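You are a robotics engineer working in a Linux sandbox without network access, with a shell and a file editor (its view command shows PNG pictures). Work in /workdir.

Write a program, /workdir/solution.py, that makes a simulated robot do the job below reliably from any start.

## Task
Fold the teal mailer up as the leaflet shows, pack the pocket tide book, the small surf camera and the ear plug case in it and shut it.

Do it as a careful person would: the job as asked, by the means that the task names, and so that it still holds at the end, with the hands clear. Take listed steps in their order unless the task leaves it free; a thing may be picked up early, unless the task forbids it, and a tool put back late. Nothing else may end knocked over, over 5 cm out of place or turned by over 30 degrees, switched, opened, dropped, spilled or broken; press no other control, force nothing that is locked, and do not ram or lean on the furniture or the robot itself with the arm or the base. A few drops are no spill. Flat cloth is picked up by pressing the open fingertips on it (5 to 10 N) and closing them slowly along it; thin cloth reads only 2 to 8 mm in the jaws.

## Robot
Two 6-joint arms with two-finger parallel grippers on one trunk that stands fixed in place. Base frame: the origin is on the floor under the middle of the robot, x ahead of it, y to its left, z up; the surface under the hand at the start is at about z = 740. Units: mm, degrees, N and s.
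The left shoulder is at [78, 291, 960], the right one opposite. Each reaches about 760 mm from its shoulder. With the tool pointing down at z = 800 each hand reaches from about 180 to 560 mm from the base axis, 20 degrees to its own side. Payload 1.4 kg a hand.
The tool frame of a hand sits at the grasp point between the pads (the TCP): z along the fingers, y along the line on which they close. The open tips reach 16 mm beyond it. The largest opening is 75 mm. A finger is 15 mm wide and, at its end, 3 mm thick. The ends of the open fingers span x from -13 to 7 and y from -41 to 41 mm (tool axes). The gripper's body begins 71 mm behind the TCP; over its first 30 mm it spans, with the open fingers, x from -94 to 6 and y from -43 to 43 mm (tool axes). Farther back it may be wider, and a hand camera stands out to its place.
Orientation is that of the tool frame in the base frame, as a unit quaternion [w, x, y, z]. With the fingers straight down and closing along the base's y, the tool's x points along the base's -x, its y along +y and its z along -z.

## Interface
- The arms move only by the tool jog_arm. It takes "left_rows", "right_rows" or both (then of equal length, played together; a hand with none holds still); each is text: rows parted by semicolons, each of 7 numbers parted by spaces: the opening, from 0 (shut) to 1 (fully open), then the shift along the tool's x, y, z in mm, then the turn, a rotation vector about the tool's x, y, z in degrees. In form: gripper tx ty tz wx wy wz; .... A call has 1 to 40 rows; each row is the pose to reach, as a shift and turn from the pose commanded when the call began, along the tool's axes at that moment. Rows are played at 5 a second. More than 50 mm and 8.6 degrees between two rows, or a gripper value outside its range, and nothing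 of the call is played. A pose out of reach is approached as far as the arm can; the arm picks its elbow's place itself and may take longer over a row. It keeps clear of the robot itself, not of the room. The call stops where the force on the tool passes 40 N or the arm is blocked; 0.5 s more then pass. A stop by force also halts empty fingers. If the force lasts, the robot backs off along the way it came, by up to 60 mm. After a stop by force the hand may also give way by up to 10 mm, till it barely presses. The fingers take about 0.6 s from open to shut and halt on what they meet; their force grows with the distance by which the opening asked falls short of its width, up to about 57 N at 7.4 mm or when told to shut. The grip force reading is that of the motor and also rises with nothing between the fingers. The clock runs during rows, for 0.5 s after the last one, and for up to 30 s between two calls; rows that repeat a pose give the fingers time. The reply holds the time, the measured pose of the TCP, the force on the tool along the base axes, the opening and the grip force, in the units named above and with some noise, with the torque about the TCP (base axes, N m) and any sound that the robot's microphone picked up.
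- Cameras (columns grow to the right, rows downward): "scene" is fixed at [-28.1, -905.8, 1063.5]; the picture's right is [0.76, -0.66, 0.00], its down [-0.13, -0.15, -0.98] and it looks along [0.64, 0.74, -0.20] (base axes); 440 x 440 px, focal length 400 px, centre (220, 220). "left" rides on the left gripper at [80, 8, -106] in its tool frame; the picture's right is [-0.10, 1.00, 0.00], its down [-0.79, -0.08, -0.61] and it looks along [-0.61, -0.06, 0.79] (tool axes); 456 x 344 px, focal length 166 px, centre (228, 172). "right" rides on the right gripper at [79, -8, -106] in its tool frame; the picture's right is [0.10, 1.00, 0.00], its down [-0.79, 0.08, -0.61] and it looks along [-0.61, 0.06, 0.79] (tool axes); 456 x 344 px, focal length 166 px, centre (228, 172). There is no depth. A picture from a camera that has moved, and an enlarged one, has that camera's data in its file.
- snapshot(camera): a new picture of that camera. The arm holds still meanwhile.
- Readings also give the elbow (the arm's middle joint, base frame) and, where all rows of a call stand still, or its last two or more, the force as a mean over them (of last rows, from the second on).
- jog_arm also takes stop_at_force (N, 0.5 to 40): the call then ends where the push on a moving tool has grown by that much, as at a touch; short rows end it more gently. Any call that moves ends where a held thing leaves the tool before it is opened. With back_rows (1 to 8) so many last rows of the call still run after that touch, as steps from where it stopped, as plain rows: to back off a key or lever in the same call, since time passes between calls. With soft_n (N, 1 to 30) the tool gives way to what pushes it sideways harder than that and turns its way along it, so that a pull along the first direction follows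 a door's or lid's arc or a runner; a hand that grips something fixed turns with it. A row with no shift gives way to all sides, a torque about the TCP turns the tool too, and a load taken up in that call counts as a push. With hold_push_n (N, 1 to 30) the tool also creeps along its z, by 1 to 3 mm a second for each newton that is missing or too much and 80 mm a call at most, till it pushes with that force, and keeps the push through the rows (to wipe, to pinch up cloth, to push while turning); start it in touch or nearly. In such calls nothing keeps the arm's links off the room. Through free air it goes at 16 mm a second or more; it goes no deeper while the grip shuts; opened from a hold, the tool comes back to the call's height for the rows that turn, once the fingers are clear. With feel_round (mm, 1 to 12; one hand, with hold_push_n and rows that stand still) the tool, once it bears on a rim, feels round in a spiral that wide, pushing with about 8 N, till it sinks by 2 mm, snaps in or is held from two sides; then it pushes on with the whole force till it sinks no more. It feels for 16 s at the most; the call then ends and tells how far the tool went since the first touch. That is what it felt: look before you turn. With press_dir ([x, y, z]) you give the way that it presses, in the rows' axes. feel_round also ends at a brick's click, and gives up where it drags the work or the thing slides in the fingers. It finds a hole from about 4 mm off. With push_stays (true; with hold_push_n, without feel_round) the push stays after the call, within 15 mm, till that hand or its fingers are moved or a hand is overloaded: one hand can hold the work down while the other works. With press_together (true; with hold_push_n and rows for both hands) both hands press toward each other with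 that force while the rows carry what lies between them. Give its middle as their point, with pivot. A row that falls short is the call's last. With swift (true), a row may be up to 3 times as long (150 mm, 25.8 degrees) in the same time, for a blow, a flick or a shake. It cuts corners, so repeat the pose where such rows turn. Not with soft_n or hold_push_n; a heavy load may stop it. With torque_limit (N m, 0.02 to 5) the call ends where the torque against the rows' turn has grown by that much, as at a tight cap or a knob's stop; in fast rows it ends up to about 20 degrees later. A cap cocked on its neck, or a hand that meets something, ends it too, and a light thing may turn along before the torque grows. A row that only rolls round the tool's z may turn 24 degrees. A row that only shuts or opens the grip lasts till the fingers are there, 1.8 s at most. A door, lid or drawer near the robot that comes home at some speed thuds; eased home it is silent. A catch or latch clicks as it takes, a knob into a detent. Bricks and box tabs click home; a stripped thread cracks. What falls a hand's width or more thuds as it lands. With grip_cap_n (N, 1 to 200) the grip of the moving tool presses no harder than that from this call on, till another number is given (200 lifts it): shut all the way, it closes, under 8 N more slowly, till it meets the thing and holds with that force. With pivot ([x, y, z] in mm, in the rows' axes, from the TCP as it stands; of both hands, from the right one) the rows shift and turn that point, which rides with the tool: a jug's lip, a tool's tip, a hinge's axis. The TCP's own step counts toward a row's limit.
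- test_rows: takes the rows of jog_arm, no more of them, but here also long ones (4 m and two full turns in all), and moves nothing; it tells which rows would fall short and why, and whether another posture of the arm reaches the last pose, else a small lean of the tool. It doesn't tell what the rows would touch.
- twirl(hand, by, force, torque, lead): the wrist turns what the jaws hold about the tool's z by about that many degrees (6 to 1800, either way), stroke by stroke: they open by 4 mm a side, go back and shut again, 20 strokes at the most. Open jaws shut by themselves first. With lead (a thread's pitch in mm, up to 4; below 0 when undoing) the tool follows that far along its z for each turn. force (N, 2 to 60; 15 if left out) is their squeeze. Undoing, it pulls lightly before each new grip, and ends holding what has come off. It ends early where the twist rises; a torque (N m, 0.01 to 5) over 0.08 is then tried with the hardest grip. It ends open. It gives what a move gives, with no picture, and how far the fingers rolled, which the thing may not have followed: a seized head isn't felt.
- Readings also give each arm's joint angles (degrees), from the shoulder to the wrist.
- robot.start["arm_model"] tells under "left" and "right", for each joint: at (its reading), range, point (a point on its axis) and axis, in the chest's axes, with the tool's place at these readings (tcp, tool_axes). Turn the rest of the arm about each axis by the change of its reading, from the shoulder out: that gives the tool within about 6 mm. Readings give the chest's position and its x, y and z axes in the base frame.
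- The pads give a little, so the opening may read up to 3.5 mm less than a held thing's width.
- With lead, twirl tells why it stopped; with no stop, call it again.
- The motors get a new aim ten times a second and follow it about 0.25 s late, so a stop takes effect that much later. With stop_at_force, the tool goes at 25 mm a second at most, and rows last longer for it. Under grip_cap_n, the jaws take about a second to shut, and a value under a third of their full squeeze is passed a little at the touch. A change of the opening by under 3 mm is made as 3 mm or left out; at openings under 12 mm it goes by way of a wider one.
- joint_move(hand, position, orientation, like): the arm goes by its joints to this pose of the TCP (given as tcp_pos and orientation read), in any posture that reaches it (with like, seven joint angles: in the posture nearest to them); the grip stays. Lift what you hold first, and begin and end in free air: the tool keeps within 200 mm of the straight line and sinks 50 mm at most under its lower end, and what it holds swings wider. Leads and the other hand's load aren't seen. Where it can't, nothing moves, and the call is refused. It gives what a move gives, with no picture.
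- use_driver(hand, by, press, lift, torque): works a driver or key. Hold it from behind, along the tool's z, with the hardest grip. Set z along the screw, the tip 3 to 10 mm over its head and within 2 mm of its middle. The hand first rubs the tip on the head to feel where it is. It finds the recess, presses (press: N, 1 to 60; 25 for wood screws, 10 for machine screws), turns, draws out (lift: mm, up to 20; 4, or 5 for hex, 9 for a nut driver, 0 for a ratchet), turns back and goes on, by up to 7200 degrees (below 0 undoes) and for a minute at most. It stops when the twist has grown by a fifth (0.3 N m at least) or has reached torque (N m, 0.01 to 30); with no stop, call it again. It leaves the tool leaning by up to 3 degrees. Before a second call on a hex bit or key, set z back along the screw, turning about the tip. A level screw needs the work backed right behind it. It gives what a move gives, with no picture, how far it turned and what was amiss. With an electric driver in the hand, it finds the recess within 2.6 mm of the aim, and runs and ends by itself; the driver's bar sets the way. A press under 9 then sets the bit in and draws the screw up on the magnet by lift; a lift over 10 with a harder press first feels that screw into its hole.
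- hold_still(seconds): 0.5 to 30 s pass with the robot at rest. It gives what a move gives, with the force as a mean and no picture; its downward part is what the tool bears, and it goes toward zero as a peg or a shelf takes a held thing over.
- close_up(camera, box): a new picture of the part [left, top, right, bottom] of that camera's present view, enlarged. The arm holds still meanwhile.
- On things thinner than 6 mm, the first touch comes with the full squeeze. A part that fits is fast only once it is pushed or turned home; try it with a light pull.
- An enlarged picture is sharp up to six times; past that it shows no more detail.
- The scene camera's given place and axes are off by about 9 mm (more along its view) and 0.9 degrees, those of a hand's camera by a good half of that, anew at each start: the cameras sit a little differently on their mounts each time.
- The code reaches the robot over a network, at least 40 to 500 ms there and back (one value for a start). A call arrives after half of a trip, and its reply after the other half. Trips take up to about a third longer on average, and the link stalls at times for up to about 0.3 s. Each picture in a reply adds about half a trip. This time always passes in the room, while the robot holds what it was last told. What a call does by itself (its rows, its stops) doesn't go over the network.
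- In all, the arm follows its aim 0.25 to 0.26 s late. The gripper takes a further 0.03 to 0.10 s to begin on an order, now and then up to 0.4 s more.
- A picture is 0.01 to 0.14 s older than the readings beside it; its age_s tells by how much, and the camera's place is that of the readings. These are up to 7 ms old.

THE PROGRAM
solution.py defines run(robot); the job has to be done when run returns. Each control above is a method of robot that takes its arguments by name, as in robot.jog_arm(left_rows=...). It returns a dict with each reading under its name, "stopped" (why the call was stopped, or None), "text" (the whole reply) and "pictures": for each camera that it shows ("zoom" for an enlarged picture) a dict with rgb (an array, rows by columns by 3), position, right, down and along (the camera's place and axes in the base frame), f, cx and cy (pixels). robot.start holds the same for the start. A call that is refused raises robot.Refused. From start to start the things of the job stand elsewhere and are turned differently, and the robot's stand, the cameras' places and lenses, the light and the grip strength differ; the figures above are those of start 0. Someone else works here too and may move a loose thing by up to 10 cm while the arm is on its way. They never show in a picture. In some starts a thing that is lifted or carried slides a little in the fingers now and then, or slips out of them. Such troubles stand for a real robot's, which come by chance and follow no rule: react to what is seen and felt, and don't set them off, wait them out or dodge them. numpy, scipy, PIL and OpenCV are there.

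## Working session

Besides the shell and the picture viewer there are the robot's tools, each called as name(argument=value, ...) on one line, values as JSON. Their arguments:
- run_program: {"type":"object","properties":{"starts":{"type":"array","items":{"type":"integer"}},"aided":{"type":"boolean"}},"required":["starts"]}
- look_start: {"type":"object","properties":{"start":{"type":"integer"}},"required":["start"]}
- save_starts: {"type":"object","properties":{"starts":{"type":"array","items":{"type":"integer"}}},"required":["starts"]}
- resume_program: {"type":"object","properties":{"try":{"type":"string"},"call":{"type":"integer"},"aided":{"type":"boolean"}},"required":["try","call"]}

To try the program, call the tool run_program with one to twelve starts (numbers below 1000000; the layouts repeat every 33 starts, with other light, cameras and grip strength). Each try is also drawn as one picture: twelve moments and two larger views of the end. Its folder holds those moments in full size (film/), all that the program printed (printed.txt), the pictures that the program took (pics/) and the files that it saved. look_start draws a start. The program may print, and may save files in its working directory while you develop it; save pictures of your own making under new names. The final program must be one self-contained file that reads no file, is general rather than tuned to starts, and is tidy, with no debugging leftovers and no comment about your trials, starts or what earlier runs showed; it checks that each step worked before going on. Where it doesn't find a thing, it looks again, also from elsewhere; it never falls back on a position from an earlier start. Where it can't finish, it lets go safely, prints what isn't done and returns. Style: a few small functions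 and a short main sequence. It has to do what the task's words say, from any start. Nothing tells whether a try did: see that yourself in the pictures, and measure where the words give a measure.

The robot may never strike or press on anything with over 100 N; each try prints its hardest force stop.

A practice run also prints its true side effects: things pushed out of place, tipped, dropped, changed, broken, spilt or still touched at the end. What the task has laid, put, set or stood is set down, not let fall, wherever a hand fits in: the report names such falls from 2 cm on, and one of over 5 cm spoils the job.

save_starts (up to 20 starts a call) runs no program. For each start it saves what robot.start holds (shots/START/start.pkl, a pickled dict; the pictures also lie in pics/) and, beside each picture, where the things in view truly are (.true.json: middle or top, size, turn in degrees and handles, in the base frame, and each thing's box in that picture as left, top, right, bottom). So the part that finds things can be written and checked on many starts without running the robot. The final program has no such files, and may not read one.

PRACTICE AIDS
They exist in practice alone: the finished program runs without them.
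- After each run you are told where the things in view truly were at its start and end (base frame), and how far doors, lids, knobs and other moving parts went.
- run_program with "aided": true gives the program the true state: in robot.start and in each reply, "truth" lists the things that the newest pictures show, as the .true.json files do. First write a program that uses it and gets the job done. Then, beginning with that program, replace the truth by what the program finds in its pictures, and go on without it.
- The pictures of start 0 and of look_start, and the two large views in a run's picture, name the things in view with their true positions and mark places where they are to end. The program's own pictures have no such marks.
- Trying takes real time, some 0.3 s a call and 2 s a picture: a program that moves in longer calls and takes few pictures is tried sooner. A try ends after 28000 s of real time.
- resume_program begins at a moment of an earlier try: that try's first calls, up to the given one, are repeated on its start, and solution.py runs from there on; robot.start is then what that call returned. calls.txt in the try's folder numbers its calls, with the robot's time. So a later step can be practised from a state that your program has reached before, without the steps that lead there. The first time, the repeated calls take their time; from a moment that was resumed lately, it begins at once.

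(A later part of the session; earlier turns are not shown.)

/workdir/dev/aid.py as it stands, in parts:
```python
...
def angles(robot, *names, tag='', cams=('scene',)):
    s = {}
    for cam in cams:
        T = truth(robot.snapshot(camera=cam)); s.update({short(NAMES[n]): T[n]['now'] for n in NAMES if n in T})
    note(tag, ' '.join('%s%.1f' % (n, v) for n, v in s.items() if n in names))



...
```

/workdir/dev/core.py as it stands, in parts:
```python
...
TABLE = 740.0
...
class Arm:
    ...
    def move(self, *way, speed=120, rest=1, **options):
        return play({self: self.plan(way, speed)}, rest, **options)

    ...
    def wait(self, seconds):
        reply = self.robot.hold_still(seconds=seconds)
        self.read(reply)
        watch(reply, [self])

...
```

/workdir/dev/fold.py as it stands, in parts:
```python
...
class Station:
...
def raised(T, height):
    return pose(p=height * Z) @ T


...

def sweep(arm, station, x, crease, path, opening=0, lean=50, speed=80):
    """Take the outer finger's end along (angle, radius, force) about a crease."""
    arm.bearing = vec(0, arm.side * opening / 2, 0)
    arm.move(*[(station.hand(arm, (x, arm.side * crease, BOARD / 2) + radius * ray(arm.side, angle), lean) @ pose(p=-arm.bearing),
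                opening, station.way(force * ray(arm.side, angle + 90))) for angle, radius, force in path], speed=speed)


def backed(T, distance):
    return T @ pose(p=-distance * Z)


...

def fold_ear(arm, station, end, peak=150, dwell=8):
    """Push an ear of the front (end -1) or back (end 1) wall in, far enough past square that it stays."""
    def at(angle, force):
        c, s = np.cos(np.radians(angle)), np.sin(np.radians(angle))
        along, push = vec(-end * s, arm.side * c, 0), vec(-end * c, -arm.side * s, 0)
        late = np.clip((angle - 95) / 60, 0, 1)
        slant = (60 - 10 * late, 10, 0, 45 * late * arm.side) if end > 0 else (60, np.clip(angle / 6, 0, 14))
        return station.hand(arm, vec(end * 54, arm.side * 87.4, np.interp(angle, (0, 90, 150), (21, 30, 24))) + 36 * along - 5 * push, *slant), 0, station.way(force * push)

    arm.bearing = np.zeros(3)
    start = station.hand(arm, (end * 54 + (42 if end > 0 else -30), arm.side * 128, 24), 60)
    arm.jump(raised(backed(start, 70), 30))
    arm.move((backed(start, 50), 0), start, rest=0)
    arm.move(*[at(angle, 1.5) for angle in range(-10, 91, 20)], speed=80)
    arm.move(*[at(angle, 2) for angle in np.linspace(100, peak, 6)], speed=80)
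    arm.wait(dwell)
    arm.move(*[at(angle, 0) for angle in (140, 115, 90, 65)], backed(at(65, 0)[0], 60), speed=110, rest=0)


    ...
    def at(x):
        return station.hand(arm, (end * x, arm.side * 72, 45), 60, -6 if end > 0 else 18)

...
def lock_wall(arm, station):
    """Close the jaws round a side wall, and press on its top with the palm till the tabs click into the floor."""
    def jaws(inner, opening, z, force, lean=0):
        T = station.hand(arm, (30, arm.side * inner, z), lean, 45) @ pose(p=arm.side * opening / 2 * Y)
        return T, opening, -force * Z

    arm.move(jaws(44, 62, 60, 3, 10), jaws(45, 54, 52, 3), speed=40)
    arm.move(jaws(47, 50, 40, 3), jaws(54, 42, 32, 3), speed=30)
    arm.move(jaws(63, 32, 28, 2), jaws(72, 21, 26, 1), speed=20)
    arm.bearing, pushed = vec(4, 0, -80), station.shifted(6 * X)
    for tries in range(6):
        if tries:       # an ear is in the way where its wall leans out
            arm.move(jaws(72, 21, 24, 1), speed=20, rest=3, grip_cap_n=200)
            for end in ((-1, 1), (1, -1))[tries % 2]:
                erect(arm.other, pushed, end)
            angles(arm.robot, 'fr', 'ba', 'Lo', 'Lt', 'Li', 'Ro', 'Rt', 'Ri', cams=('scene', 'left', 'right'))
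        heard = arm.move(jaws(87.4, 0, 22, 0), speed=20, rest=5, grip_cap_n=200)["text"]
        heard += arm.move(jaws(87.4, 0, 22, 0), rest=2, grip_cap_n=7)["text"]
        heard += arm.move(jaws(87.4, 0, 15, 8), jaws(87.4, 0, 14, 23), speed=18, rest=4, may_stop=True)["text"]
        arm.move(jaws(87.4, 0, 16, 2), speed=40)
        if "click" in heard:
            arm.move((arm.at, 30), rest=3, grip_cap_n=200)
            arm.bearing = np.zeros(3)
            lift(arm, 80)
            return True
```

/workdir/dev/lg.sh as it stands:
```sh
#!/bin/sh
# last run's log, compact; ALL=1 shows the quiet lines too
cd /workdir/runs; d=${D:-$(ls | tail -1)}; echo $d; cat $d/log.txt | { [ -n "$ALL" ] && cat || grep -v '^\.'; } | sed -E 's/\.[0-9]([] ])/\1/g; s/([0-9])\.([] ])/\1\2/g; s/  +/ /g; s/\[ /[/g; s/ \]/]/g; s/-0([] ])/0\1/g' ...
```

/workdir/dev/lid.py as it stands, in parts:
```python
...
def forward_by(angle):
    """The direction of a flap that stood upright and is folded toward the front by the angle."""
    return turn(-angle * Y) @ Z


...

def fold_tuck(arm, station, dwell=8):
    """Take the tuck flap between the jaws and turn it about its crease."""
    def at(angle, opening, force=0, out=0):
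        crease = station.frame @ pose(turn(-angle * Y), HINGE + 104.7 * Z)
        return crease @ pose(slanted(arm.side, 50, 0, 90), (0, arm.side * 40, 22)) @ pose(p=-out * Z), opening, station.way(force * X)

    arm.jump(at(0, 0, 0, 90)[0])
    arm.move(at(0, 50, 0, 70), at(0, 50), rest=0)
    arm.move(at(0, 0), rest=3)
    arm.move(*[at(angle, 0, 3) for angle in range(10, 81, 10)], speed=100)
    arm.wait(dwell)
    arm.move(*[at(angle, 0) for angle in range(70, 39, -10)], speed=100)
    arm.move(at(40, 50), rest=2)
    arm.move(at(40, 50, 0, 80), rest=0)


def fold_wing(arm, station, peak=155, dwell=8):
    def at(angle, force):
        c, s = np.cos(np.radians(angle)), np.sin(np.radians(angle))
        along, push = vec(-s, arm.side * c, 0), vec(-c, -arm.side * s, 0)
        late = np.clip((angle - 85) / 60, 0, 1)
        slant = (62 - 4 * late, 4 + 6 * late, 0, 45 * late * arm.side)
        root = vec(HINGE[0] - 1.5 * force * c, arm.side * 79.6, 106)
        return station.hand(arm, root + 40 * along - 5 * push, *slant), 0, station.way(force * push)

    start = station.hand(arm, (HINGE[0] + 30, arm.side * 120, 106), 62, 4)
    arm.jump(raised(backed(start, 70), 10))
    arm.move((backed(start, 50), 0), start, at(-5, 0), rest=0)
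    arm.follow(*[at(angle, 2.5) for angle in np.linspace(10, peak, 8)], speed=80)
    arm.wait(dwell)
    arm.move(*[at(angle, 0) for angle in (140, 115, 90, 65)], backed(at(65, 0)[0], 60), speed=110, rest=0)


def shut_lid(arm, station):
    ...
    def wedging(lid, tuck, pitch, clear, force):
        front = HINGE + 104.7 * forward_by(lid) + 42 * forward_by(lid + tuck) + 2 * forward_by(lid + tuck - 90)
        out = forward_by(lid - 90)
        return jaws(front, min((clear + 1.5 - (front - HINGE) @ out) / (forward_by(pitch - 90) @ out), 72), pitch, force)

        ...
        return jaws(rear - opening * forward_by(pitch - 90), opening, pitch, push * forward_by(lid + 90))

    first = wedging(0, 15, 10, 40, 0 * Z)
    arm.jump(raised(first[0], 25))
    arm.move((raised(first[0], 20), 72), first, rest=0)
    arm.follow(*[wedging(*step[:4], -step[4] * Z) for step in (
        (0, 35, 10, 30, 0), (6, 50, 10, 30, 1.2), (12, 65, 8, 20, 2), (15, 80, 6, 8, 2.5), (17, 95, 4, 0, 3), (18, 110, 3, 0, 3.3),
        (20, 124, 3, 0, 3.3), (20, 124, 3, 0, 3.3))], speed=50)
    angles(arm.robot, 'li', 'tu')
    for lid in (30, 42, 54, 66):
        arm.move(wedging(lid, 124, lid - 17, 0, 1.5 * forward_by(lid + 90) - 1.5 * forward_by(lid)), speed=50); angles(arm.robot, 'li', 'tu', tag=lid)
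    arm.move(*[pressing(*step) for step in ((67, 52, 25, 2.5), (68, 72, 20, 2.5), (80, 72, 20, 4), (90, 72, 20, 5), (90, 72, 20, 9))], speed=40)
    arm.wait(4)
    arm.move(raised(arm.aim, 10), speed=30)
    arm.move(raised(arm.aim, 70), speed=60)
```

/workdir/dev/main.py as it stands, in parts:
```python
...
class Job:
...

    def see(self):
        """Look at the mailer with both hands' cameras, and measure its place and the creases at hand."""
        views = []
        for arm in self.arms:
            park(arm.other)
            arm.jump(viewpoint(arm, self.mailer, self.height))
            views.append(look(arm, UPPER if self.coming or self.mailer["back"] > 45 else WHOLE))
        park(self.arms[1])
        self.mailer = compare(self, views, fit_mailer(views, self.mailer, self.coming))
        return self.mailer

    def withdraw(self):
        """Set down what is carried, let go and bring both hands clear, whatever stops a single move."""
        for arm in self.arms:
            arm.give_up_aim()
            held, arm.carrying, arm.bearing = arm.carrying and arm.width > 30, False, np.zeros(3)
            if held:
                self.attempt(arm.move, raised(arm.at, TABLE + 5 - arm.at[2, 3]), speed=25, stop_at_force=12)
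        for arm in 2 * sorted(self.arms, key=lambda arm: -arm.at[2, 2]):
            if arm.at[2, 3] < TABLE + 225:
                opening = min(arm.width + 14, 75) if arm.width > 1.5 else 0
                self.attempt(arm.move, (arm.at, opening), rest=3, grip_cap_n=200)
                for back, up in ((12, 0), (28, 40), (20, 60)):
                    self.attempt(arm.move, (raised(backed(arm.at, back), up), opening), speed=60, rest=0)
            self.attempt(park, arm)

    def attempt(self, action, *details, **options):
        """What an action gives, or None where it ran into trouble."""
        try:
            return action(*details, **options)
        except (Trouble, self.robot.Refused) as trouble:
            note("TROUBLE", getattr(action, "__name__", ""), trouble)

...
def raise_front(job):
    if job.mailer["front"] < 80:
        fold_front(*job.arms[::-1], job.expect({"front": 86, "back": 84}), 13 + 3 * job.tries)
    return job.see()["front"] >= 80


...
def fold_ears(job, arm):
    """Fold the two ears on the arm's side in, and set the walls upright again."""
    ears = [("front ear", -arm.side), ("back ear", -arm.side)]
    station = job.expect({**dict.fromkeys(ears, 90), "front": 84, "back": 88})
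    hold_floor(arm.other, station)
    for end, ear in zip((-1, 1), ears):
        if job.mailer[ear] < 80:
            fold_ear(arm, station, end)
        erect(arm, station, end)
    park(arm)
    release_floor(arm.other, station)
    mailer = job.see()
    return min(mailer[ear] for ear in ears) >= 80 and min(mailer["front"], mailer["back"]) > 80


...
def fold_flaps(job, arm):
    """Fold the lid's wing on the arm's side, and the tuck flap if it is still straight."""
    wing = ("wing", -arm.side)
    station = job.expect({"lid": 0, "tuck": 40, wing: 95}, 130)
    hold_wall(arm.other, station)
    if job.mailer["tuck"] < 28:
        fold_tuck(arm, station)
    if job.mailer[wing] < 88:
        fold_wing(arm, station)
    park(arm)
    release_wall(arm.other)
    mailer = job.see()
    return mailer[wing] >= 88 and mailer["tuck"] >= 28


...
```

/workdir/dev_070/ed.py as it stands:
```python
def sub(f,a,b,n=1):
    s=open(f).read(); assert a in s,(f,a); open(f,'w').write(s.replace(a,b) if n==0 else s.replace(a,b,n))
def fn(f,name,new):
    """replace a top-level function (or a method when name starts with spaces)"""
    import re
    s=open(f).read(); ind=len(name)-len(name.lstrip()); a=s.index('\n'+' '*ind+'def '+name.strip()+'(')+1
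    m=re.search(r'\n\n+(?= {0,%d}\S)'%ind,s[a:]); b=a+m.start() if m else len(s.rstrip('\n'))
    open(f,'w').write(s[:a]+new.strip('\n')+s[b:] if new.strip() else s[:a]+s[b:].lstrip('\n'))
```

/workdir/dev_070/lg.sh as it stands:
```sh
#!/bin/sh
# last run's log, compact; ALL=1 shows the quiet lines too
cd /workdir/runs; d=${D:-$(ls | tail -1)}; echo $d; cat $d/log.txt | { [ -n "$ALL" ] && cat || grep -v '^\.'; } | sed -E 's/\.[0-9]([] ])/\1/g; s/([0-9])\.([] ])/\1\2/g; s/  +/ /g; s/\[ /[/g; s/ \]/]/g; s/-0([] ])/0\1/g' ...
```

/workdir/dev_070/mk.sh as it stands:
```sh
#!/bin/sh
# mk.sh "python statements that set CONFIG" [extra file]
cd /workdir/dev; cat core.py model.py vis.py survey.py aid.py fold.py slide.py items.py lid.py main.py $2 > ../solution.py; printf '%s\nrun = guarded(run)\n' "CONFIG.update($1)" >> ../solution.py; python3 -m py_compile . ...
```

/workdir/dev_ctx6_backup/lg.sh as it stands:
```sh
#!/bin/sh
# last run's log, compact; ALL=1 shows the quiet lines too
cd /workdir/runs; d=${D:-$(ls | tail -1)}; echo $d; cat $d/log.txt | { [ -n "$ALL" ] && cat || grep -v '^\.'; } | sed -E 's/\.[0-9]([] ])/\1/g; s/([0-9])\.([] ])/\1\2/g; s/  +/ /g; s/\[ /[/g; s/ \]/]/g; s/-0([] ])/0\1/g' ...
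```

resume_program(try="079_start0", call=518, aided=true)

```text
start 0: the program ran to its end; ended at 1307 s after 188 calls; force stops 0; side effects: none; picture: runs/084_start0/film.png
truly, at the start (base frame, mm): teal mailer middle [510.0, -36.0, 741.0], turned 142.0 degrees; pocket tide book middle [487.0, 432.0, 748.0], turned -22.0 degrees; teal mailer inside top [507.0, -39.0, 743.0], turned 142.0 degrees; small surf camera middle [601.0, -334.0, 752.0], turned -12.0 degrees; ear plug case middle [439.0, 225.0, 749.0], turned 54.0 degrees; teal mailer right lid wing middle [324.0, -106.0, 741.0], turned to 0.0 degrees (shut 90.0, open 0.0); teal mailer right back ear middle [370.0, -34.0, 741.0], turned to 0.0 degrees (shut 90.0, open 0.0); teal mailer lid middle [405.0, -169.0, 741.0], turned to -0.0 degrees (shut 90.0, open 0.0); teal mailer back wall middle [457.0, -103.0, 741.0], turned to -0.0 degrees (shut 90.0, open 0.0); teal mailer tuck flap middle [356.0, -233.0, 741.0], turned to -0.0 degrees (shut 90.0, open 0.0); teal mailer right outer wall middle [413.0, 40.0, 741.0], turned to -0.0 degrees (shut 90.0, open 0.0); teal mailer right wall top middle [386.0, 61.0, 741.0], turned to -0.0 degrees (shut 90.0, open 0.0); teal mailer right inner wall middle [359.0, 82.0, 741.0], turned to 0.0 degrees (shut 90.0, open 0.0); teal mailer left lid wing middle [486.0, -233.0, 741.0], turned to 0.0 degrees (shut 90.0, open 0.0); teal mailer left back ear middle [546.0, -171.0, 741.0], turned to 0.0 degrees (shut 90.0, open 0.0); teal mailer right front ear middle [474.0, 99.0, 741.0], turned to -0.0 degrees (shut 90.0, open 0.0)
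truly, at the end (base frame, mm): teal mailer middle [448.0, -116.0, 795.0], turned -30.0 degrees; pocket tide book middle [409.0, 554.0, 748.0], turned 1.0 degrees; teal mailer inside top [448.0, -115.0, 792.0], turned -30.0 degrees; small surf camera middle [405.0, -345.0, 752.0], turned 90.0 degrees; ear plug case middle [512.0, 555.0, 749.0], turned 64.0 degrees; teal mailer front wall middle [463.0, -90.0, 852.0], turned to 85.4 degrees (shut 90.0, open 0.0); teal mailer left front ear middle [388.0, -45.0, 828.0], turned to 89.9 degrees (shut 90.0, open 0.0); teal mailer left outer wall middle [360.0, -40.0, 796.0], turned to 43.2 degrees (shut 90.0, open 0.0); teal mailer right outer wall middle [558.0, -159.0, 796.0], turned to 35.2 degrees (shut 90.0, open 0.0); teal mailer back wall middle [464.0, -88.0, 741.0], turned to 89.4 degrees (shut 90.0, open 0.0); teal mailer left wall top middle [352.0, -7.0, 796.0], turned to 35.4 degrees (shut 90.0, open 0.0); teal mailer right wall top middle [592.0, -156.0, 796.0], turned to -1.1 degrees (shut 90.0, open 0.0); teal mailer left inner wall middle [384.0, -5.0, 796.0], turned to 73.2 degrees (shut 90.0, open 0.0); teal mailer left lid wing middle [417.0, 36.0, 742.0], turned to 0.6 degrees (shut 90.0, open 0.0)
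truly, parts that move: teal mailer right lid wing turns from 90 (shut) to 0 (open) degrees: 0 at the start, -1 to 14.1 on the way, 3.1 at the end; teal mailer right back ear turns from 90 (shut) to 0 (open) degrees: 0 at the start, 0 to 85.6 on the way, 85.5 at the end; teal mailer lid turns from 90 (shut) to 0 (open) degrees: -0 at the start, -1.7 to 4.9 on the way, 0.3 at the end; teal mailer back wall turns from 90 (shut) to 0 (open) degrees: -0 at the start, -0 to 90.2 on the way, 89.4 at the end; teal mailer tuck flap turns from 90 (shut) to 0 (open) degrees: -0 at the start, -0 to 0.5 on the way, 0.3 at the end; teal mailer right outer wall turns from 90 (shut) to 0 (open) degrees: -0 at the start, -0 to 35.2 on the way, 35.2 at the end; teal mailer right wall top turns from 90 (shut) to 0 (open) degrees: -0 at the start, -8.1 to 0.2 on the way, -1.1 at the end; teal mailer right inner wall turns from 90 (shut) to 0 (open) degrees: 0 at the start, -8 to 0.3 on the way, -1.1 at the end
```

```bash
cd /workdir/dev; ALL=1 W=150 ./lg.sh 200 | grep 'see\|OK\|TROUBLE\|AGAIN\|^H\|^ fr\| ba[0-9]\|stopped\|Lt\|Error' | head -40
```

```text
.t966 l[520 199 839] e[0 1 0] F[-6 0 1] w0 H[-2 -2 19] ba60 Lw-2
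.t968 l[440 230 868] e[-1 0 -1] F[4 0 0] w0 H[-1 -2 20] ba65
 fr86 ba65 Lo34 Lt0 Li0.1
OK spoil t979
.t997 l[430 178 852] e[-1 -2 0] F[2 2 -1] w0 H[-1 -1 19] Lbe90 Lo91 Lt8 Li6
.t1001 l[457 161 804] e[-9 -6 -6] F[1 1 3] w66 H[-1 -1 19] Lfe96 Lbe97 Lt63 Li15
.t1002 l[462 161 789] e[-5 -1 -4] F[0 0 3] w66 H[-1 -1 19] Lfe94 Lt66 Li36
.t1009 l[464 159 785] e[-5 -1 -6] F[-3 2 3] w54 M(440 94 -92 t0) Lt61 Li60
.t1011 l[467 162 769] e[-2 -1 -2] F[0 -1 3] w42 M(440 89 -92 t0) Lbe90 Lo89 Lt52 Li92
.t1013 l[470 166 769] e[1 -5 3] F[-2 0 6] w23 M(441 84 -93 t0) Lfe91 Lt48 Li112
.t1015 l[474 171 769] e[4 -5 7] F[-1 0 5] w12(11 g46) M(445 83 -93 t0) Lt53 Li121
.t1017 l[480 166 772] e[10 -9 10] F[-3 1 9] w27 M(450 86 -94 t0) Lt47 Li107
.t1021 l[488 161 770] e[0 0 0] F[1 0 0] w31 M(457 84 -94 t1) Lt43 Li109 |stopped in row 15 (left hand): the arm was blocked; the commanded pose is now
.t1035 r[503 12 780] e[6 -4 -4] F[7 -2 -2] w0 M(440 88 -95 t0) ba67 li5 Rw14 Lt46
.t1050 r[323 -52 828] e[0 0 1] F[2 2 -3] w0 M(449 97 -91 t1) Rt-2 Ri-2 Lt44
 fr85 ba68 Ri-1 Lo89 Lt43 Li114 Rt-1 Ro34.4
.t1053 l[472 177 767] e[3 1 5] F[1 0 3] w8(8 g51) M(442 89 -92 t1) Ro34 Lt54 Li125
.t1055 l[476 170 771] e[6 -6 9] F[-1 0 7] w30 M(445 91 -93 t0) Lt44 Li106
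.t1059 l[482 165 770] e[0 0 0] F[0 1 2] w33 M(450 90 -93 t1) Lt41 Li108 |stopped in row 15 (left hand): the arm was blocked; the commanded pose is now
.t1063 l[479 166 769] e[9 -4 5] F[1 1 0] w25 M(448 88 -92 t1) Lt42 Li115
.t1068 r[365 3 776] e[11 -16 -8] F[-5 -11 8] w0 M(454 101 -90 t0) Ro28 Lt44
 fr85 ba68 Rt-1 Ri-1 Lo89 Lt44 Li114.4
.t1090 l[477 177 767] e[7 1 5] F[1 0 2] w8(8 g56) M(446 90 -92 t1) Lt54 Li125
.t1092 l[477 173 767] e[7 -2 5] F[-2 0 5] w19 Lt50 Li116
.t1096 l[485 166 767] e[0 0 0] F[0 0 3] w35 M(451 90 -92 t1) Lt41 Li109 |stopped in row 15 (left hand): the arm was blocked; the commanded pose is now
.t1099 l[476 168 765] e[7 -3 1] F[1 2 0] w25 M(445 89 -91 t2) Lt43 Li115
.t1109 r[501 11 780] e[3 -4 -4] F[7 -1 -3] w0 M(437 89 -94 t0) li4 Rw14 Lt46
 fr85 ba68 Rt-1 Ri-1 Lo89 Lt45 Li114 Ro34.3
.t1126 l[474 176 763] e[4 0 1] F[1 -1 1] w8(8 g52) M(439 88 -92 t1) Ro34 Lt54 Li125
.t1128 l[473 172 764] e[3 -4 2] F[-1 0 6] w19 Lt50 Li116
.t1132 l[478 164 763] e[0 0 0] F[-2 0 5] w35 M(443 89 -92 t0) Lt41 Li110 |stopped in row 15 (left hand): the arm was blocked; the commanded pose is no
.t1135 l[474 167 764] e[4 -4 0] F[2 2 0] w25 M(440 88 -91 t2) Lt44 Li116
.t1138 r[320 -53 843] e[-3 0 -4] F[0 0 -2] w0 Lt46
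 fr85 ba68 Rt-1 Ri-1 Lo89 Lt45 Li115.1
.t1162 l[473 177 762] e[3 1 0] F[1 -1 2] w8(8 g53) M(437 89 -92 t1) Lt55 Li125
.t1164 l[473 173 763] e[3 -2 1] F[1 0 3] w20 M(437 91 -92 t0) Lt50 Li116
.t1168 l[467 168 749] e[-2 -7 -4] F[-4 -1 26] w36 M(439 91 -93 t0) Lt42 Li109
.t1172 l[472 168 762] e[3 -3 -1] F[0 1 0] w26 M(436 90 -92 t2) Lt44 Li115
.t1182 r[497 14 781] e[0 -1 -3] F[4 0 -2] w0 M(432 90 -94 t0) li4 Rw13 Lt47
 fr85 ba68 Rt-1 Ri-1 Lo89 Lt46 Li115 Ro33.8
```

```bash
cd /workdir/dev; python3 - <<'E'
from ed import *
sub('fold.py','for tries in range(6):','for tries in range(4):')
sub('fold.py',"""            angles(arm.robot, 'fr', 'ba', 'Lo', 'Lt', 'Li', 'Ro', 'Rt', 'Ri', cams=('scene', 'left', 'right'))\n""","")
sub('fold.py','def fold_ear(arm, station, end, peak=150, dwell=8):','def fold_ear(arm, station, end, peak):')
sub('fold.py','''speed=80)
    arm.wait(dwell)''','''speed=80)
    arm.wait(8)''')
sub('lid.py','def fold_wing(arm, station, peak=155, dwell=8):','def fold_wing(arm, station, peak):')
sub('lid.py','def fold_tuck(arm, station, dwell=8):','def fold_tuck(arm, station):')
sub('lid.py','arm.wait(dwell)','arm.wait(8)',0)
sub('main.py','''    def see(self):''','''    def enough(self, angle):
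        """The angle that a fold must have; a little less will do after two tries."""
        return angle - 5 * (self.tries > 1)

    def see(self):''')
sub('main.py','''        if job.mailer[ear] < 80:
            fold_ear(arm, station, end)''','''        if job.mailer[ear] < job.enough(87):
            fold_ear(arm, station, end, 155 + 4 * end + 3 * job.tries)''')
sub('main.py','''min(mailer[ear] for ear in ears) >= 80 and min(mailer["front"], mailer["back"]) > 80''','''min(mailer[ear] for ear in ears) >= job.enough(87) and min(mailer["front"], mailer["back"]) >= job.enough(81)''')
sub('main.py','''    if job.mailer["front"] < 80:''','''    if job.mailer["front"] < job.enough(80):''')
sub('main.py','''["front"] >= 80''','''["front"] >= job.enough(80)''')
sub('main.py','''    if job.mailer[wing] < 88:
        fold_wing(arm, station)''','''    if job.mailer[wing] < job.enough(89):
        fold_wing(arm, station, 160 + 4 * job.tries)''')
sub('main.py','mailer[wing] >= 88','mailer[wing] >= job.enough(89)')
fn('main.py','    withdraw','''
    def withdraw(self):
        """Set down what is carried, let go and bring both hands clear, whatever stops a single move."""
        for arm in 2 * sorted(self.arms, key=lambda arm: -arm.at[2, 2]):
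            self.attempt(arm.relax)
            held, arm.carrying = arm.carrying and arm.width > 30, False
            if held:
                self.attempt(arm.move, raised(arm.at, TABLE + 5 - arm.at[2, 3]), speed=25, stop_at_force=12)
            if arm.at[2, 3] < TABLE + 225:
                opening = min(arm.width + 14, 75) if arm.width > 1.5 else 0
                self.attempt(arm.move, (arm.at, opening), rest=3, grip_cap_n=200)
                for back, up in ((12, 0), (28, 40), (20, 60)):
                    self.attempt(arm.move, (raised(backed(arm.at, back), up), opening), speed=60, rest=0)
            self.attempt(park, arm)
''')
sub('lid.py',"    angles(arm.robot, 'li', 'tu')\n","")
sub('lid.py',"""    for lid in (30, 42, 54, 66):
        arm.move(wedging(lid, 124, lid - 17, 0, 1.5 * forward_by(lid + 90) - 1.5 * forward_by(lid)), speed=50); angles(arm.robot, 'li', 'tu', tag=lid)
""","""    for lid in (30, 42, 54, 66):
        arm.move(wedging(lid, 124, lid - 17, 0, 1.5 * forward_by(lid + 90) - 1.5 * forward_by(lid)), speed=50)
""")
E
./mk.sh ""; python3 - <<'E'
import pickle,glob,json
E
cat edges.json | head -c 700
```

```text
{"0": [311.5832245041757, -1.1981487289938944], "1": [227.55536451741426, -0.02965978351563074], "2": [212.98772428029872, 0.35294998774013464], "3": [258.3674594599653, -0.7354673143159055], "4": [160.9836367713142, -2.2554028972606797], "5": [NaN, NaN], "6": [NaN, NaN], "7": [207.399250904313, -6.847726316580042], "8": [235.0046461459027, 3.998572527311627], "9": [NaN, NaN], "10": [260.8741771867877, 0.6404299187291748], "11": [NaN, NaN], "12": [174.61115820259639, -3.244982655236034], "13": [255.02973795959358, 2.468706806989695], "14": [222.16067421824303, -2.0482594289870755], "15": [239.55971508336893, -2.2458588715151624], "16":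 [327.35453868607004, -0.12420963916892923], "17": [NaN, 
```

run_program(starts=[1,2,3,4,16], aided=true)

```text
start 1: the program ran to its end; ended at 1459 s after 858 calls; force stops 0; side effects: none; picture: runs/085_start1/film.png
truly, at the start (base frame, mm): teal mailer middle [453.0, 200.0, 741.0], turned -178.0 degrees; pocket tide book middle [563.0, 454.0, 748.0], turned 177.0 degrees; teal mailer inside top [453.0, 196.0, 743.0], turned -178.0 degrees; small surf camera middle [338.0, -148.0, 752.0], turned -45.0 degrees; ear plug case middle [305.0, 400.0, 749.0], turned 51.0 degrees; teal mailer right lid wing middle [357.0, 27.0, 741.0], turned to 0.0 degrees (shut 90.0, open 0.0); teal mailer right back ear middle [345.0, 112.0, 741.0], turned to 0.0 degrees (shut 90.0, open 0.0); teal mailer right front ear middle [339.0, 280.0, 741.0], turned to -0.0 degrees (shut 90.0, open 0.0); teal mailer lid middle [459.0, 31.0, 741.0], turned to -0.0 degrees (shut 90.0, open 0.0); teal mailer right inner wall middle [262.0, 193.0, 741.0], turned to 0.0 degrees (shut 90.0, open 0.0); teal mailer tuck flap middle [462.0, -49.0, 741.0], turned to -0.0 degrees (shut 90.0, open 0.0); teal mailer right wall top middle [296.0, 195.0, 741.0], turned to 0.0 degrees (shut 90.0, open 0.0); teal mailer front wall middle [450.0, 286.0, 741.0], turned to 0.0 degrees (shut 90.0, open 0.0); teal mailer right outer wall middle [331.0, 196.0, 741.0], turned to -0.0 degrees (shut 90.0, open 0.0); teal mailer back wall middle [456.0, 115.0, 741.0], turned to -0.0 degrees (shut 90.0, open 0.0); teal mailer left front ear middle [561.0, 289.0, 741.0], turned to -0.0 degrees (shut 90.0, open 0.0)
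truly, at the end (base frame, mm): teal mailer middle [463.0, 68.0, 741.0], turned -99.0 degrees; pocket tide book middle [444.0, 31.0, 751.0], turned 171.0 degrees; teal mailer inside top [467.0, 68.0, 743.0], turned -99.0 degrees; small surf camera middle [435.0, 95.0, 755.0], turned -99.0 degrees; ear plug case middle [478.0, 94.0, 752.0], turned -16.0 degrees; teal mailer left wall top middle [477.0, 155.0, 805.0], turned to 87.6 degrees (shut 90.0, open 0.0); teal mailer tuck flap middle [403.0, 78.0, 858.0], turned to 45.7 degrees (shut 90.0, open 0.0); teal mailer left front ear middle [447.0, 160.0, 771.0], turned to 89.5 degrees (shut 90.0, open 0.0); teal mailer left outer wall middle [477.0, 158.0, 773.0], turned to 89.6 degrees (shut 90.0, open 0.0); teal mailer left inner wall middle [476.0, 151.0, 774.0], turned to 91.8 degrees (shut 90.0, open 0.0); teal mailer left back ear middle [506.0, 150.0, 771.0], turned to 89.5 degrees (shut 90.0, open 0.0); teal mailer front wall middle [410.0, 77.0, 773.0], turned to 90.8 degrees (shut 90.0, open 0.0); teal mailer lid middle [472.0, 67.0, 834.0], turned to 54.5 degrees (shut 90.0, open 0.0); teal mailer back wall middle [516.0, 60.0, 773.0], turned to 91.1 degrees (shut 90.0, open 0.0); teal mailer right lid wing middle [447.0, -7.0, 815.0], turned to 95.6 degrees (shut 90.0, open 0.0); teal mailer right wall top middle [449.0, -18.0, 805.0], turned to 89.6 degrees (shut 90.0, open 0.0)
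truly, parts that move: teal mailer right lid wing turns from 90 (shut) to 0 (open) degrees: 0 at the start, 0 to 161.2 on the way, 95.6 at the end; teal mailer right back ear turns from 90 (shut) to 0 (open) degrees: 0 at the start, -34 to 154.8 on the way, 89.5 at the end; teal mailer right front ear turns from 90 (shut) to 0 (open) degrees: -0 at the start, -11.8 to 150.6 on the way, 89.5 at the end; teal mailer lid turns from 90 (shut) to 0 (open) degrees: -0 at the start, -5.4 to 87.6 on the way, 54.5 at the end; teal mailer right inner wall turns from 90 (shut) to 0 (open) degrees: 0 at the start, 0 to 109 on the way, 89.7 at the end; teal mailer tuck flap turns from 90 (shut) to 0 (open) degrees: -0 at the start, -2.6 to 106.4 on the way, 45.7 at the end; teal mailer right wall top turns from 90 (shut) to 0 (open) degrees: 0 at the start, 0 to 98.6 on the way, 89.6 at the end; teal mailer front wall turns from 90 (shut) to 0 (open) degrees: 0 at the start, 0 to 142.1 on the way, 90.8 at the end
Not done: shutting the lid, and the steps after it.

start 2: the program ran to its end; ended at 1317 s after 756 calls; force stops 0; side effects: none; picture: runs/085_start2/film.png
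truly, at the start (base frame, mm): teal mailer middle [398.0, -26.0, 741.0], turned -48.0 degrees; pocket tide book middle [521.0, 270.0, 748.0], turned -7.0 degrees; teal mailer inside top [401.0, -23.0, 743.0], turned -48.0 degrees; small surf camera middle [307.0, -185.0, 752.0], turned -11.0 degrees; ear plug case middle [380.0, 239.0, 749.0], turned -33.0 degrees; teal mailer front wall middle [334.0, -83.0, 741.0], turned to 0.0 degrees (shut 90.0, open 0.0); teal mailer left back ear middle [387.0, 113.0, 741.0], turned to 0.0 degrees (shut 90.0, open 0.0); teal mailer left inner wall middle [270.0, 117.0, 741.0], turned to 0.0 degrees (shut 90.0, open 0.0); teal mailer right front ear middle [409.0, -165.0, 741.0], turned to -0.0 degrees (shut 90.0, open 0.0); teal mailer left wall top middle [293.0, 92.0, 741.0], turned to 0.0 degrees (shut 90.0, open 0.0); teal mailer left lid wing middle [456.0, 163.0, 741.0], turned to 0.0 degrees (shut 90.0, open 0.0); teal mailer left front ear middle [261.0, 1.0, 741.0], turned to -0.0 degrees (shut 90.0, open 0.0); teal mailer left outer wall middle [316.0, 66.0, 741.0], turned to -0.0 degrees (shut 90.0, open 0.0); teal mailer right outer wall middle [479.0, -118.0, 741.0], turned to -0.0 degrees (shut 90.0, open 0.0); teal mailer right wall top middle [502.0, -144.0, 741.0], turned to 0.0 degrees (shut 90.0, open 0.0); teal mailer back wall middle [462.0, 31.0, 741.0], turned to -0.0 degrees (shut 90.0, open 0.0)
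truly, at the end (base frame, mm): teal mailer middle [449.0, 86.0, 741.0], turned -89.0 degrees; teal mailer inside top [453.0, 86.0, 743.0], turned -89.0 degrees; small surf camera middle [420.0, 111.0, 755.0], turned 92.0 degrees; teal mailer left wall top middle [447.0, 173.0, 805.0], turned to 83.4 degrees (shut 90.0, open 0.0); teal mailer left front ear middle [417.0, 173.0, 772.0], turned to 89.5 degrees (shut 90.0, open 0.0); teal mailer left outer wall middle [447.0, 177.0, 773.0], turned to 89.6 degrees (shut 90.0, open 0.0); teal mailer left inner wall middle [447.0, 169.0, 774.0], turned to 95.9 degrees (shut 90.0, open 0.0); teal mailer left back ear middle [477.0, 174.0, 771.0], turned to 89.5 degrees (shut 90.0, open 0.0); teal mailer front wall middle [394.0, 85.0, 773.0], turned to 89.3 degrees (shut 90.0, open 0.0); teal mailer tuck flap middle [397.0, 85.0, 772.0], turned to 88.1 degrees (shut 90.0, open 0.0); teal mailer lid middle [449.0, 86.0, 802.0], turned to 91.5 degrees (shut 90.0, open 0.0); teal mailer back wall middle [502.0, 86.0, 773.0], turned to 91.0 degrees (shut 90.0, open 0.0)
truly, parts that move: teal mailer front wall turns from 90 (shut) to 0 (open) degrees: 0 at the start, 0 to 142.9 on the way, 89.3 at the end; teal mailer left back ear turns from 90 (shut) to 0 (open) degrees: 0 at the start, -44.6 to 149.2 on the way, 89.5 at the end; teal mailer left inner wall turns from 90 (shut) to 0 (open) degrees: 0 at the start, 0 to 109 on the way, 95.9 at the end; teal mailer right front ear turns from 90 (shut) to 0 (open) degrees: -0 at the start, -13.5 to 153.5 on the way, 89.5 at the end; teal mailer left wall top turns from 90 (shut) to 0 (open) degrees: 0 at the start, 0 to 98.6 on the way, 83.4 at the end; teal mailer left lid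 wing turns from 90 (shut) to 0 (open) degrees: 0 at the start, 0 to 159.6 on the way, 94.7 at the end; teal mailer left front ear turns from 90 (shut) to 0 (open) degrees: -0 at the start, -13.5 to 154.2 on the way, 89.5 at the end; teal mailer left outer wall turns from 90 (shut) to 0 (open) degrees: -0 at the start, -0 to 90.4 on the way, 89.6 at the end

start 3: the program ran to its end; ended at 2163 s after 1064 calls; force stops 0; side effects: none; picture: runs/085_start3/film.png
truly, at the start (base frame, mm): teal mailer middle [395.0, 125.0, 741.0], turned -108.0 degrees; pocket tide book middle [588.0, 416.0, 748.0], turned 66.0 degrees; teal mailer inside top [399.0, 124.0, 743.0], turned -108.0 degrees; small surf camera middle [556.0, -96.0, 752.0], turned 126.0 degrees; ear plug case middle [589.0, 275.0, 749.0], turned -17.0 degrees; teal mailer right front ear middle [281.0, 45.0, 741.0], turned to -0.0 degrees (shut 90.0, open 0.0); teal mailer right wall top middle [347.0, -25.0, 741.0], turned to 0.0 degrees (shut 90.0, open 0.0); teal mailer right inner wall middle [337.0, -57.0, 741.0], turned to 0.0 degrees (shut 90.0, open 0.0); teal mailer right outer wall middle [358.0, 9.0, 741.0], turned to -0.0 degrees (shut 90.0, open 0.0); teal mailer left front ear middle [348.0, 257.0, 741.0], turned to -0.0 degrees (shut 90.0, open 0.0); teal mailer right back ear middle [441.0, -6.0, 741.0], turned to 0.0 degrees (shut 90.0, open 0.0); teal mailer front wall middle [314.0, 151.0, 741.0], turned to 0.0 degrees (shut 90.0, open 0.0); teal mailer left outer wall middle [432.0, 242.0, 741.0], turned to -0.0 degrees (shut 90.0, open 0.0); teal mailer left wall top middle [442.0, 275.0, 741.0], turned to 0.0 degrees (shut 90.0, open 0.0); teal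 mailer left inner wall middle [453.0, 308.0, 741.0], turned to 0.0 degrees (shut 90.0, open 0.0); teal mailer back wall middle [477.0, 99.0, 741.0], turned to -0.0 degrees (shut 90.0, open 0.0)
truly, at the end (base frame, mm): teal mailer middle [404.0, 67.0, 741.0], turned -105.0 degrees; pocket tide book middle [382.0, 27.0, 751.0], turned -11.0 degrees; teal mailer inside top [408.0, 66.0, 743.0], turned -105.0 degrees; small surf camera middle [379.0, 100.0, 755.0], turned 75.0 degrees; teal mailer tuck flap middle [344.0, 83.0, 867.0], turned to 24.2 degrees (shut 90.0, open 0.0); teal mailer left lid wing middle [420.0, 142.0, 814.0], turned to 96.5 degrees (shut 90.0, open 0.0); teal mailer left wall top middle [427.0, 152.0, 805.0], turned to 87.9 degrees (shut 90.0, open 0.0); teal mailer left front ear middle [398.0, 159.0, 772.0], turned to 89.5 degrees (shut 90.0, open 0.0); teal mailer left outer wall middle [428.0, 155.0, 773.0], turned to 89.6 degrees (shut 90.0, open 0.0); teal mailer left inner wall middle [426.0, 148.0, 774.0], turned to 91.4 degrees (shut 90.0, open 0.0); teal mailer left back ear middle [455.0, 144.0, 771.0], turned to 89.5 degrees (shut 90.0, open 0.0); teal mailer front wall middle [352.0, 81.0, 773.0], turned to 90.3 degrees (shut 90.0, open 0.0); teal mailer lid middle [413.0, 64.0, 833.0], turned to 55.4 degrees (shut 90.0, open 0.0); teal mailer right wall top middle [381.0, -18.0, 805.0], turned to 89.8 degrees (shut 90.0, open 0.0); teal mailer right lid wing middle [380.0, -7.0, 814.0], turned to 95.8 degrees (shut 90.0, open 0.0); teal mailer right outer wall middle [380.0, -21.0, 773.0], turned to 89.6 degrees (shut 90.0, open 0.0)
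truly, parts that move: teal mailer right front ear turns from 90 (shut) to 0 (open) degrees: -0 at the start, -16.9 to 157.2 on the way, 89.5 at the end; teal mailer right wall top turns from 90 (shut) to 0 (open) degrees: 0 at the start, -0.1 to 99.3 on the way, 89.8 at the end; teal mailer right inner wall turns from 90 (shut) to 0 (open) degrees: 0 at the start, -0.1 to 110.9 on the way, 89.6 at the end; teal mailer right outer wall turns from 90 (shut) to 0 (open) degrees: -0 at the start, -0 to 90.5 on the way, 89.6 at the end; teal mailer left front ear turns from 90 (shut) to 0 (open) degrees: -0 at the start, -16.9 to 156 on the way, 89.5 at the end; teal mailer right back ear turns from 90 (shut) to 0 (open) degrees: 0 at the start, -45.6 to 157.7 on the way, 89.5 at the end; teal mailer front wall turns from 90 (shut) to 0 (open) degrees: 0 at the start, 0 to 144 on the way, 90.3 at the end; teal mailer left outer wall turns from 90 (shut) to 0 (open) degrees: -0 at the start, -0 to 90.5 on the way, 89.6 at the end
Not done: shutting the lid, and the steps after it.

start 4: the program ran to its end; ended at 1594 s after 891 calls; force stops 0; side effects: none; picture: runs/085_start4/film.png
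truly, at the start (base frame, mm): teal mailer middle [522.0, -15.0, 741.0], turned 123.0 degrees; pocket tide book middle [661.0, 318.0, 748.0], turned -180.0 degrees; teal mailer inside top [519.0, -18.0, 743.0], turned 123.0 degrees; small surf camera middle [537.0, -226.0, 752.0], turned -72.0 degrees; ear plug case middle [397.0, 285.0, 749.0], turned -96.0 degrees; teal mailer right inner wall middle [417.0, 145.0, 741.0], turned to 0.0 degrees (shut 90.0, open 0.0); teal mailer right wall top middle [436.0, 116.0, 741.0], turned to 0.0 degrees (shut 90.0, open 0.0); teal mailer right outer wall middle [455.0, 87.0, 741.0], turned to -0.0 degrees (shut 90.0, open 0.0); teal mailer right back ear middle [391.0, 31.0, 741.0], turned to 0.0 degrees (shut 90.0, open 0.0); teal mailer tuck flap middle [314.0, -152.0, 741.0], turned to -0.0 degrees (shut 90.0, open 0.0); teal mailer right front ear middle [531.0, 124.0, 741.0], turned to -0.0 degrees (shut 90.0, open 0.0); teal mailer right lid wing middle [324.0, -23.0, 741.0], turned to 0.0 degrees (shut 90.0, open 0.0); teal mailer lid middle [381.0, -108.0, 741.0], turned to -0.0 degrees (shut 90.0, open 0.0); teal mailer back wall middle [451.0, -62.0, 741.0], turned to -0.0 degrees (shut 90.0, open 0.0); teal mailer left lid wing middle [437.0, -194.0, 741.0], turned to 0.0 degrees (shut 90.0, open 0.0); teal mailer front wall middle [593.0, 31.0, 741.0], turned to 0.0 degrees (shut 90.0, open 0.0)
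truly, at the end (base frame, mm): teal mailer middle [471.0, 79.0, 741.0], turned -94.0 degrees; teal mailer inside top [475.0, 79.0, 743.0], turned -94.0 degrees; small surf camera middle [445.0, 103.0, 755.0], turned 83.0 degrees; teal mailer left wall top middle [476.0, 167.0, 805.0], turned to 88.6 degrees (shut 90.0, open 0.0); teal mailer left front ear middle [446.0, 169.0, 772.0], turned to 89.5 degrees (shut 90.0, open 0.0); teal mailer left outer wall middle [477.0, 170.0, 773.0], turned to 89.6 degrees (shut 90.0, open 0.0); teal mailer left inner wall middle [476.0, 163.0, 774.0], turned to 90.8 degrees (shut 90.0, open 0.0); teal mailer left back ear middle [506.0, 165.0, 771.0], turned to 89.5 degrees (shut 90.0, open 0.0); teal mailer front wall middle [416.0, 83.0, 773.0], turned to 89.3 degrees (shut 90.0, open 0.0); teal mailer tuck flap middle [419.0, 82.0, 772.0], turned to 88.1 degrees (shut 90.0, open 0.0); teal mailer lid middle [471.0, 79.0, 802.0], turned to 91.5 degrees (shut 90.0, open 0.0); teal mailer back wall middle [524.0, 76.0, 773.0], turned to 91.0 degrees (shut 90.0, open 0.0)
truly, parts that move: teal mailer right inner wall turns from 90 (shut) to 0 (open) degrees: 0 at the start, -0.1 to 109.1 on the way, 89.9 at the end; teal mailer right wall top turns from 90 (shut) to 0 (open) degrees: 0 at the start, 0 to 99.2 on the way, 89.5 at the end; teal mailer right outer wall turns from 90 (shut) to 0 (open) degrees: -0 at the start, -0 to 90.4 on the way, 89.6 at the end; teal mailer right back ear turns from 90 (shut) to 0 (open) degrees: 0 at the start, -30.8 to 153.8 on the way, 89.5 at the end; teal mailer tuck flap turns from 90 (shut) to 0 (open) degrees: -0 at the start, -0.1 to 115.5 on the way, 88.1 at the end; teal mailer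 right front ear turns from 90 (shut) to 0 (open) degrees: -0 at the start, -11.5 to 149.8 on the way, 89.5 at the end; teal mailer right lid wing turns from 90 (shut) to 0 (open) degrees: 0 at the start, -1.4 to 161.7 on the way, 93.6 at the end; teal mailer lid turns from 90 (shut) to 0 (open) degrees: -0 at the start, -5.3 to 91.5 on the way, 91.5 at the end

start 16: the program ran to its end; ended at 1139 s after 629 calls; force stops 0; side effects: none; picture: runs/085_start16/film.png
truly, at the start (base frame, mm): teal mailer middle [479.0, 114.0, 741.0], turned -151.0 degrees; pocket tide book middle [622.0, 322.0, 748.0], turned 131.0 degrees; teal mailer inside top [481.0, 111.0, 743.0], turned -151.0 degrees; small surf camera middle [451.0, -395.0, 752.0], turned -149.0 degrees; ear plug case middle [510.0, 353.0, 749.0], turned -17.0 degrees; teal mailer right inner wall middle [311.0, 22.0, 741.0], turned to -0.0 degrees (shut 90.0, open 0.0); teal mailer right wall top middle [341.0, 39.0, 741.0], turned to -0.0 degrees (shut 90.0, open 0.0); teal mailer right outer wall middle [372.0, 55.0, 741.0], turned to -0.0 degrees (shut 90.0, open 0.0); teal mailer right back ear middle [422.0, -13.0, 741.0], turned to 0.0 degrees (shut 90.0, open 0.0); teal mailer right lid wing middle [470.0, -84.0, 741.0], turned to 0.0 degrees (shut 90.0, open 0.0); teal mailer right front ear middle [341.0, 135.0, 741.0], turned to -0.0 degrees (shut 90.0, open 0.0); teal mailer back wall middle [520.0, 39.0, 741.0], turned to -0.0 degrees (shut 90.0, open 0.0); teal mailer lid middle [560.0, -35.0, 741.0], turned to -0.0 degrees (shut 90.0, open 0.0); teal mailer front wall middle [438.0, 189.0, 741.0], turned to 0.0 degrees (shut 90.0, open 0.0); teal mailer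 tuck flap middle [599.0, -105.0, 741.0], turned to -0.0 degrees (shut 90.0, open 0.0)
truly, at the end (base frame, mm): teal mailer middle [448.0, 75.0, 741.0], turned -97.0 degrees; pocket tide book middle [525.0, 544.0, 748.0], turned 179.0 degrees; teal mailer inside top [452.0, 74.0, 743.0], turned -97.0 degrees; small surf camera middle [451.0, -395.0, 752.0], turned -149.0 degrees; ear plug case middle [426.0, 548.0, 749.0], turned -27.0 degrees; teal mailer left inner wall middle [471.0, 265.0, 742.0], turned to -0.1 degrees (shut 90.0, open 0.0); teal mailer left front ear middle [425.0, 165.0, 775.0], turned to 91.5 degrees (shut 90.0, open 0.0); teal mailer left wall top middle [467.0, 231.0, 742.0], turned to 0.1 degrees (shut 90.0, open 0.0); teal mailer left lid wing middle [520.0, 169.0, 857.0], turned to 1.2 degrees (shut 90.0, open 0.0); teal mailer left outer wall middle [463.0, 196.0, 742.0], turned to 0.0 degrees (shut 90.0, open 0.0); teal mailer left back ear middle [490.0, 158.0, 773.0], turned to 89.1 degrees (shut 90.0, open 0.0); teal mailer front wall middle [391.0, 81.0, 772.0], turned to 82.3 degrees (shut 90.0, open 0.0); teal mailer tuck flap middle [514.0, 67.0, 937.0], turned to 0.4 degrees (shut 90.0, open 0.0); teal mailer lid middle [508.0, 67.0, 857.0], turned to -1.4 degrees (shut 90.0, open 0.0); teal mailer right inner wall middle [426.0, -116.0, 742.0], turned to -0.1 degrees (shut 90.0, open 0.0); teal mailer right wall top middle [430.0, -82.0, 742.0], turned to 0.3 degrees (shut 90.0, open 0.0)
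truly, parts that move: teal mailer right inner wall turns from 90 (shut) to 0 (open) degrees: -0 at the start, -0.1 to -0 on the way, -0.1 at the end; teal mailer right wall top turns from 90 (shut) to 0 (open) degrees: -0 at the start, -0 to 1 on the way, 0.3 at the end; teal mailer right outer wall turns from 90 (shut) to 0 (open) degrees: -0 at the start, -0 to 2.1 on the way, 0 at the end; teal mailer right back ear turns from 90 (shut) to 0 (open) degrees: 0 at the start, -29.7 to 150.9 on the way, 89.4 at the end; teal mailer right lid wing turns from 90 (shut) to 0 (open) degrees: 0 at the start, 0 to 0.9 on the way, 0.8 at the end; teal mailer right front ear turns from 90 (shut) to 0 (open) degrees: -0 at the start, -6.4 to 152.4 on the way, 90.2 at the end; teal mailer back wall turns from 90 (shut) to 0 (open) degrees: -0 at the start, -0.1 to 147.5 on the way, 87.4 at the end; teal mailer lid turns from 90 (shut) to 0 (open) degrees: -0 at the start, -2.5 to 12.4 on the way, -1.4 at the end
Not done: folding the right ears, and the steps after it.
```

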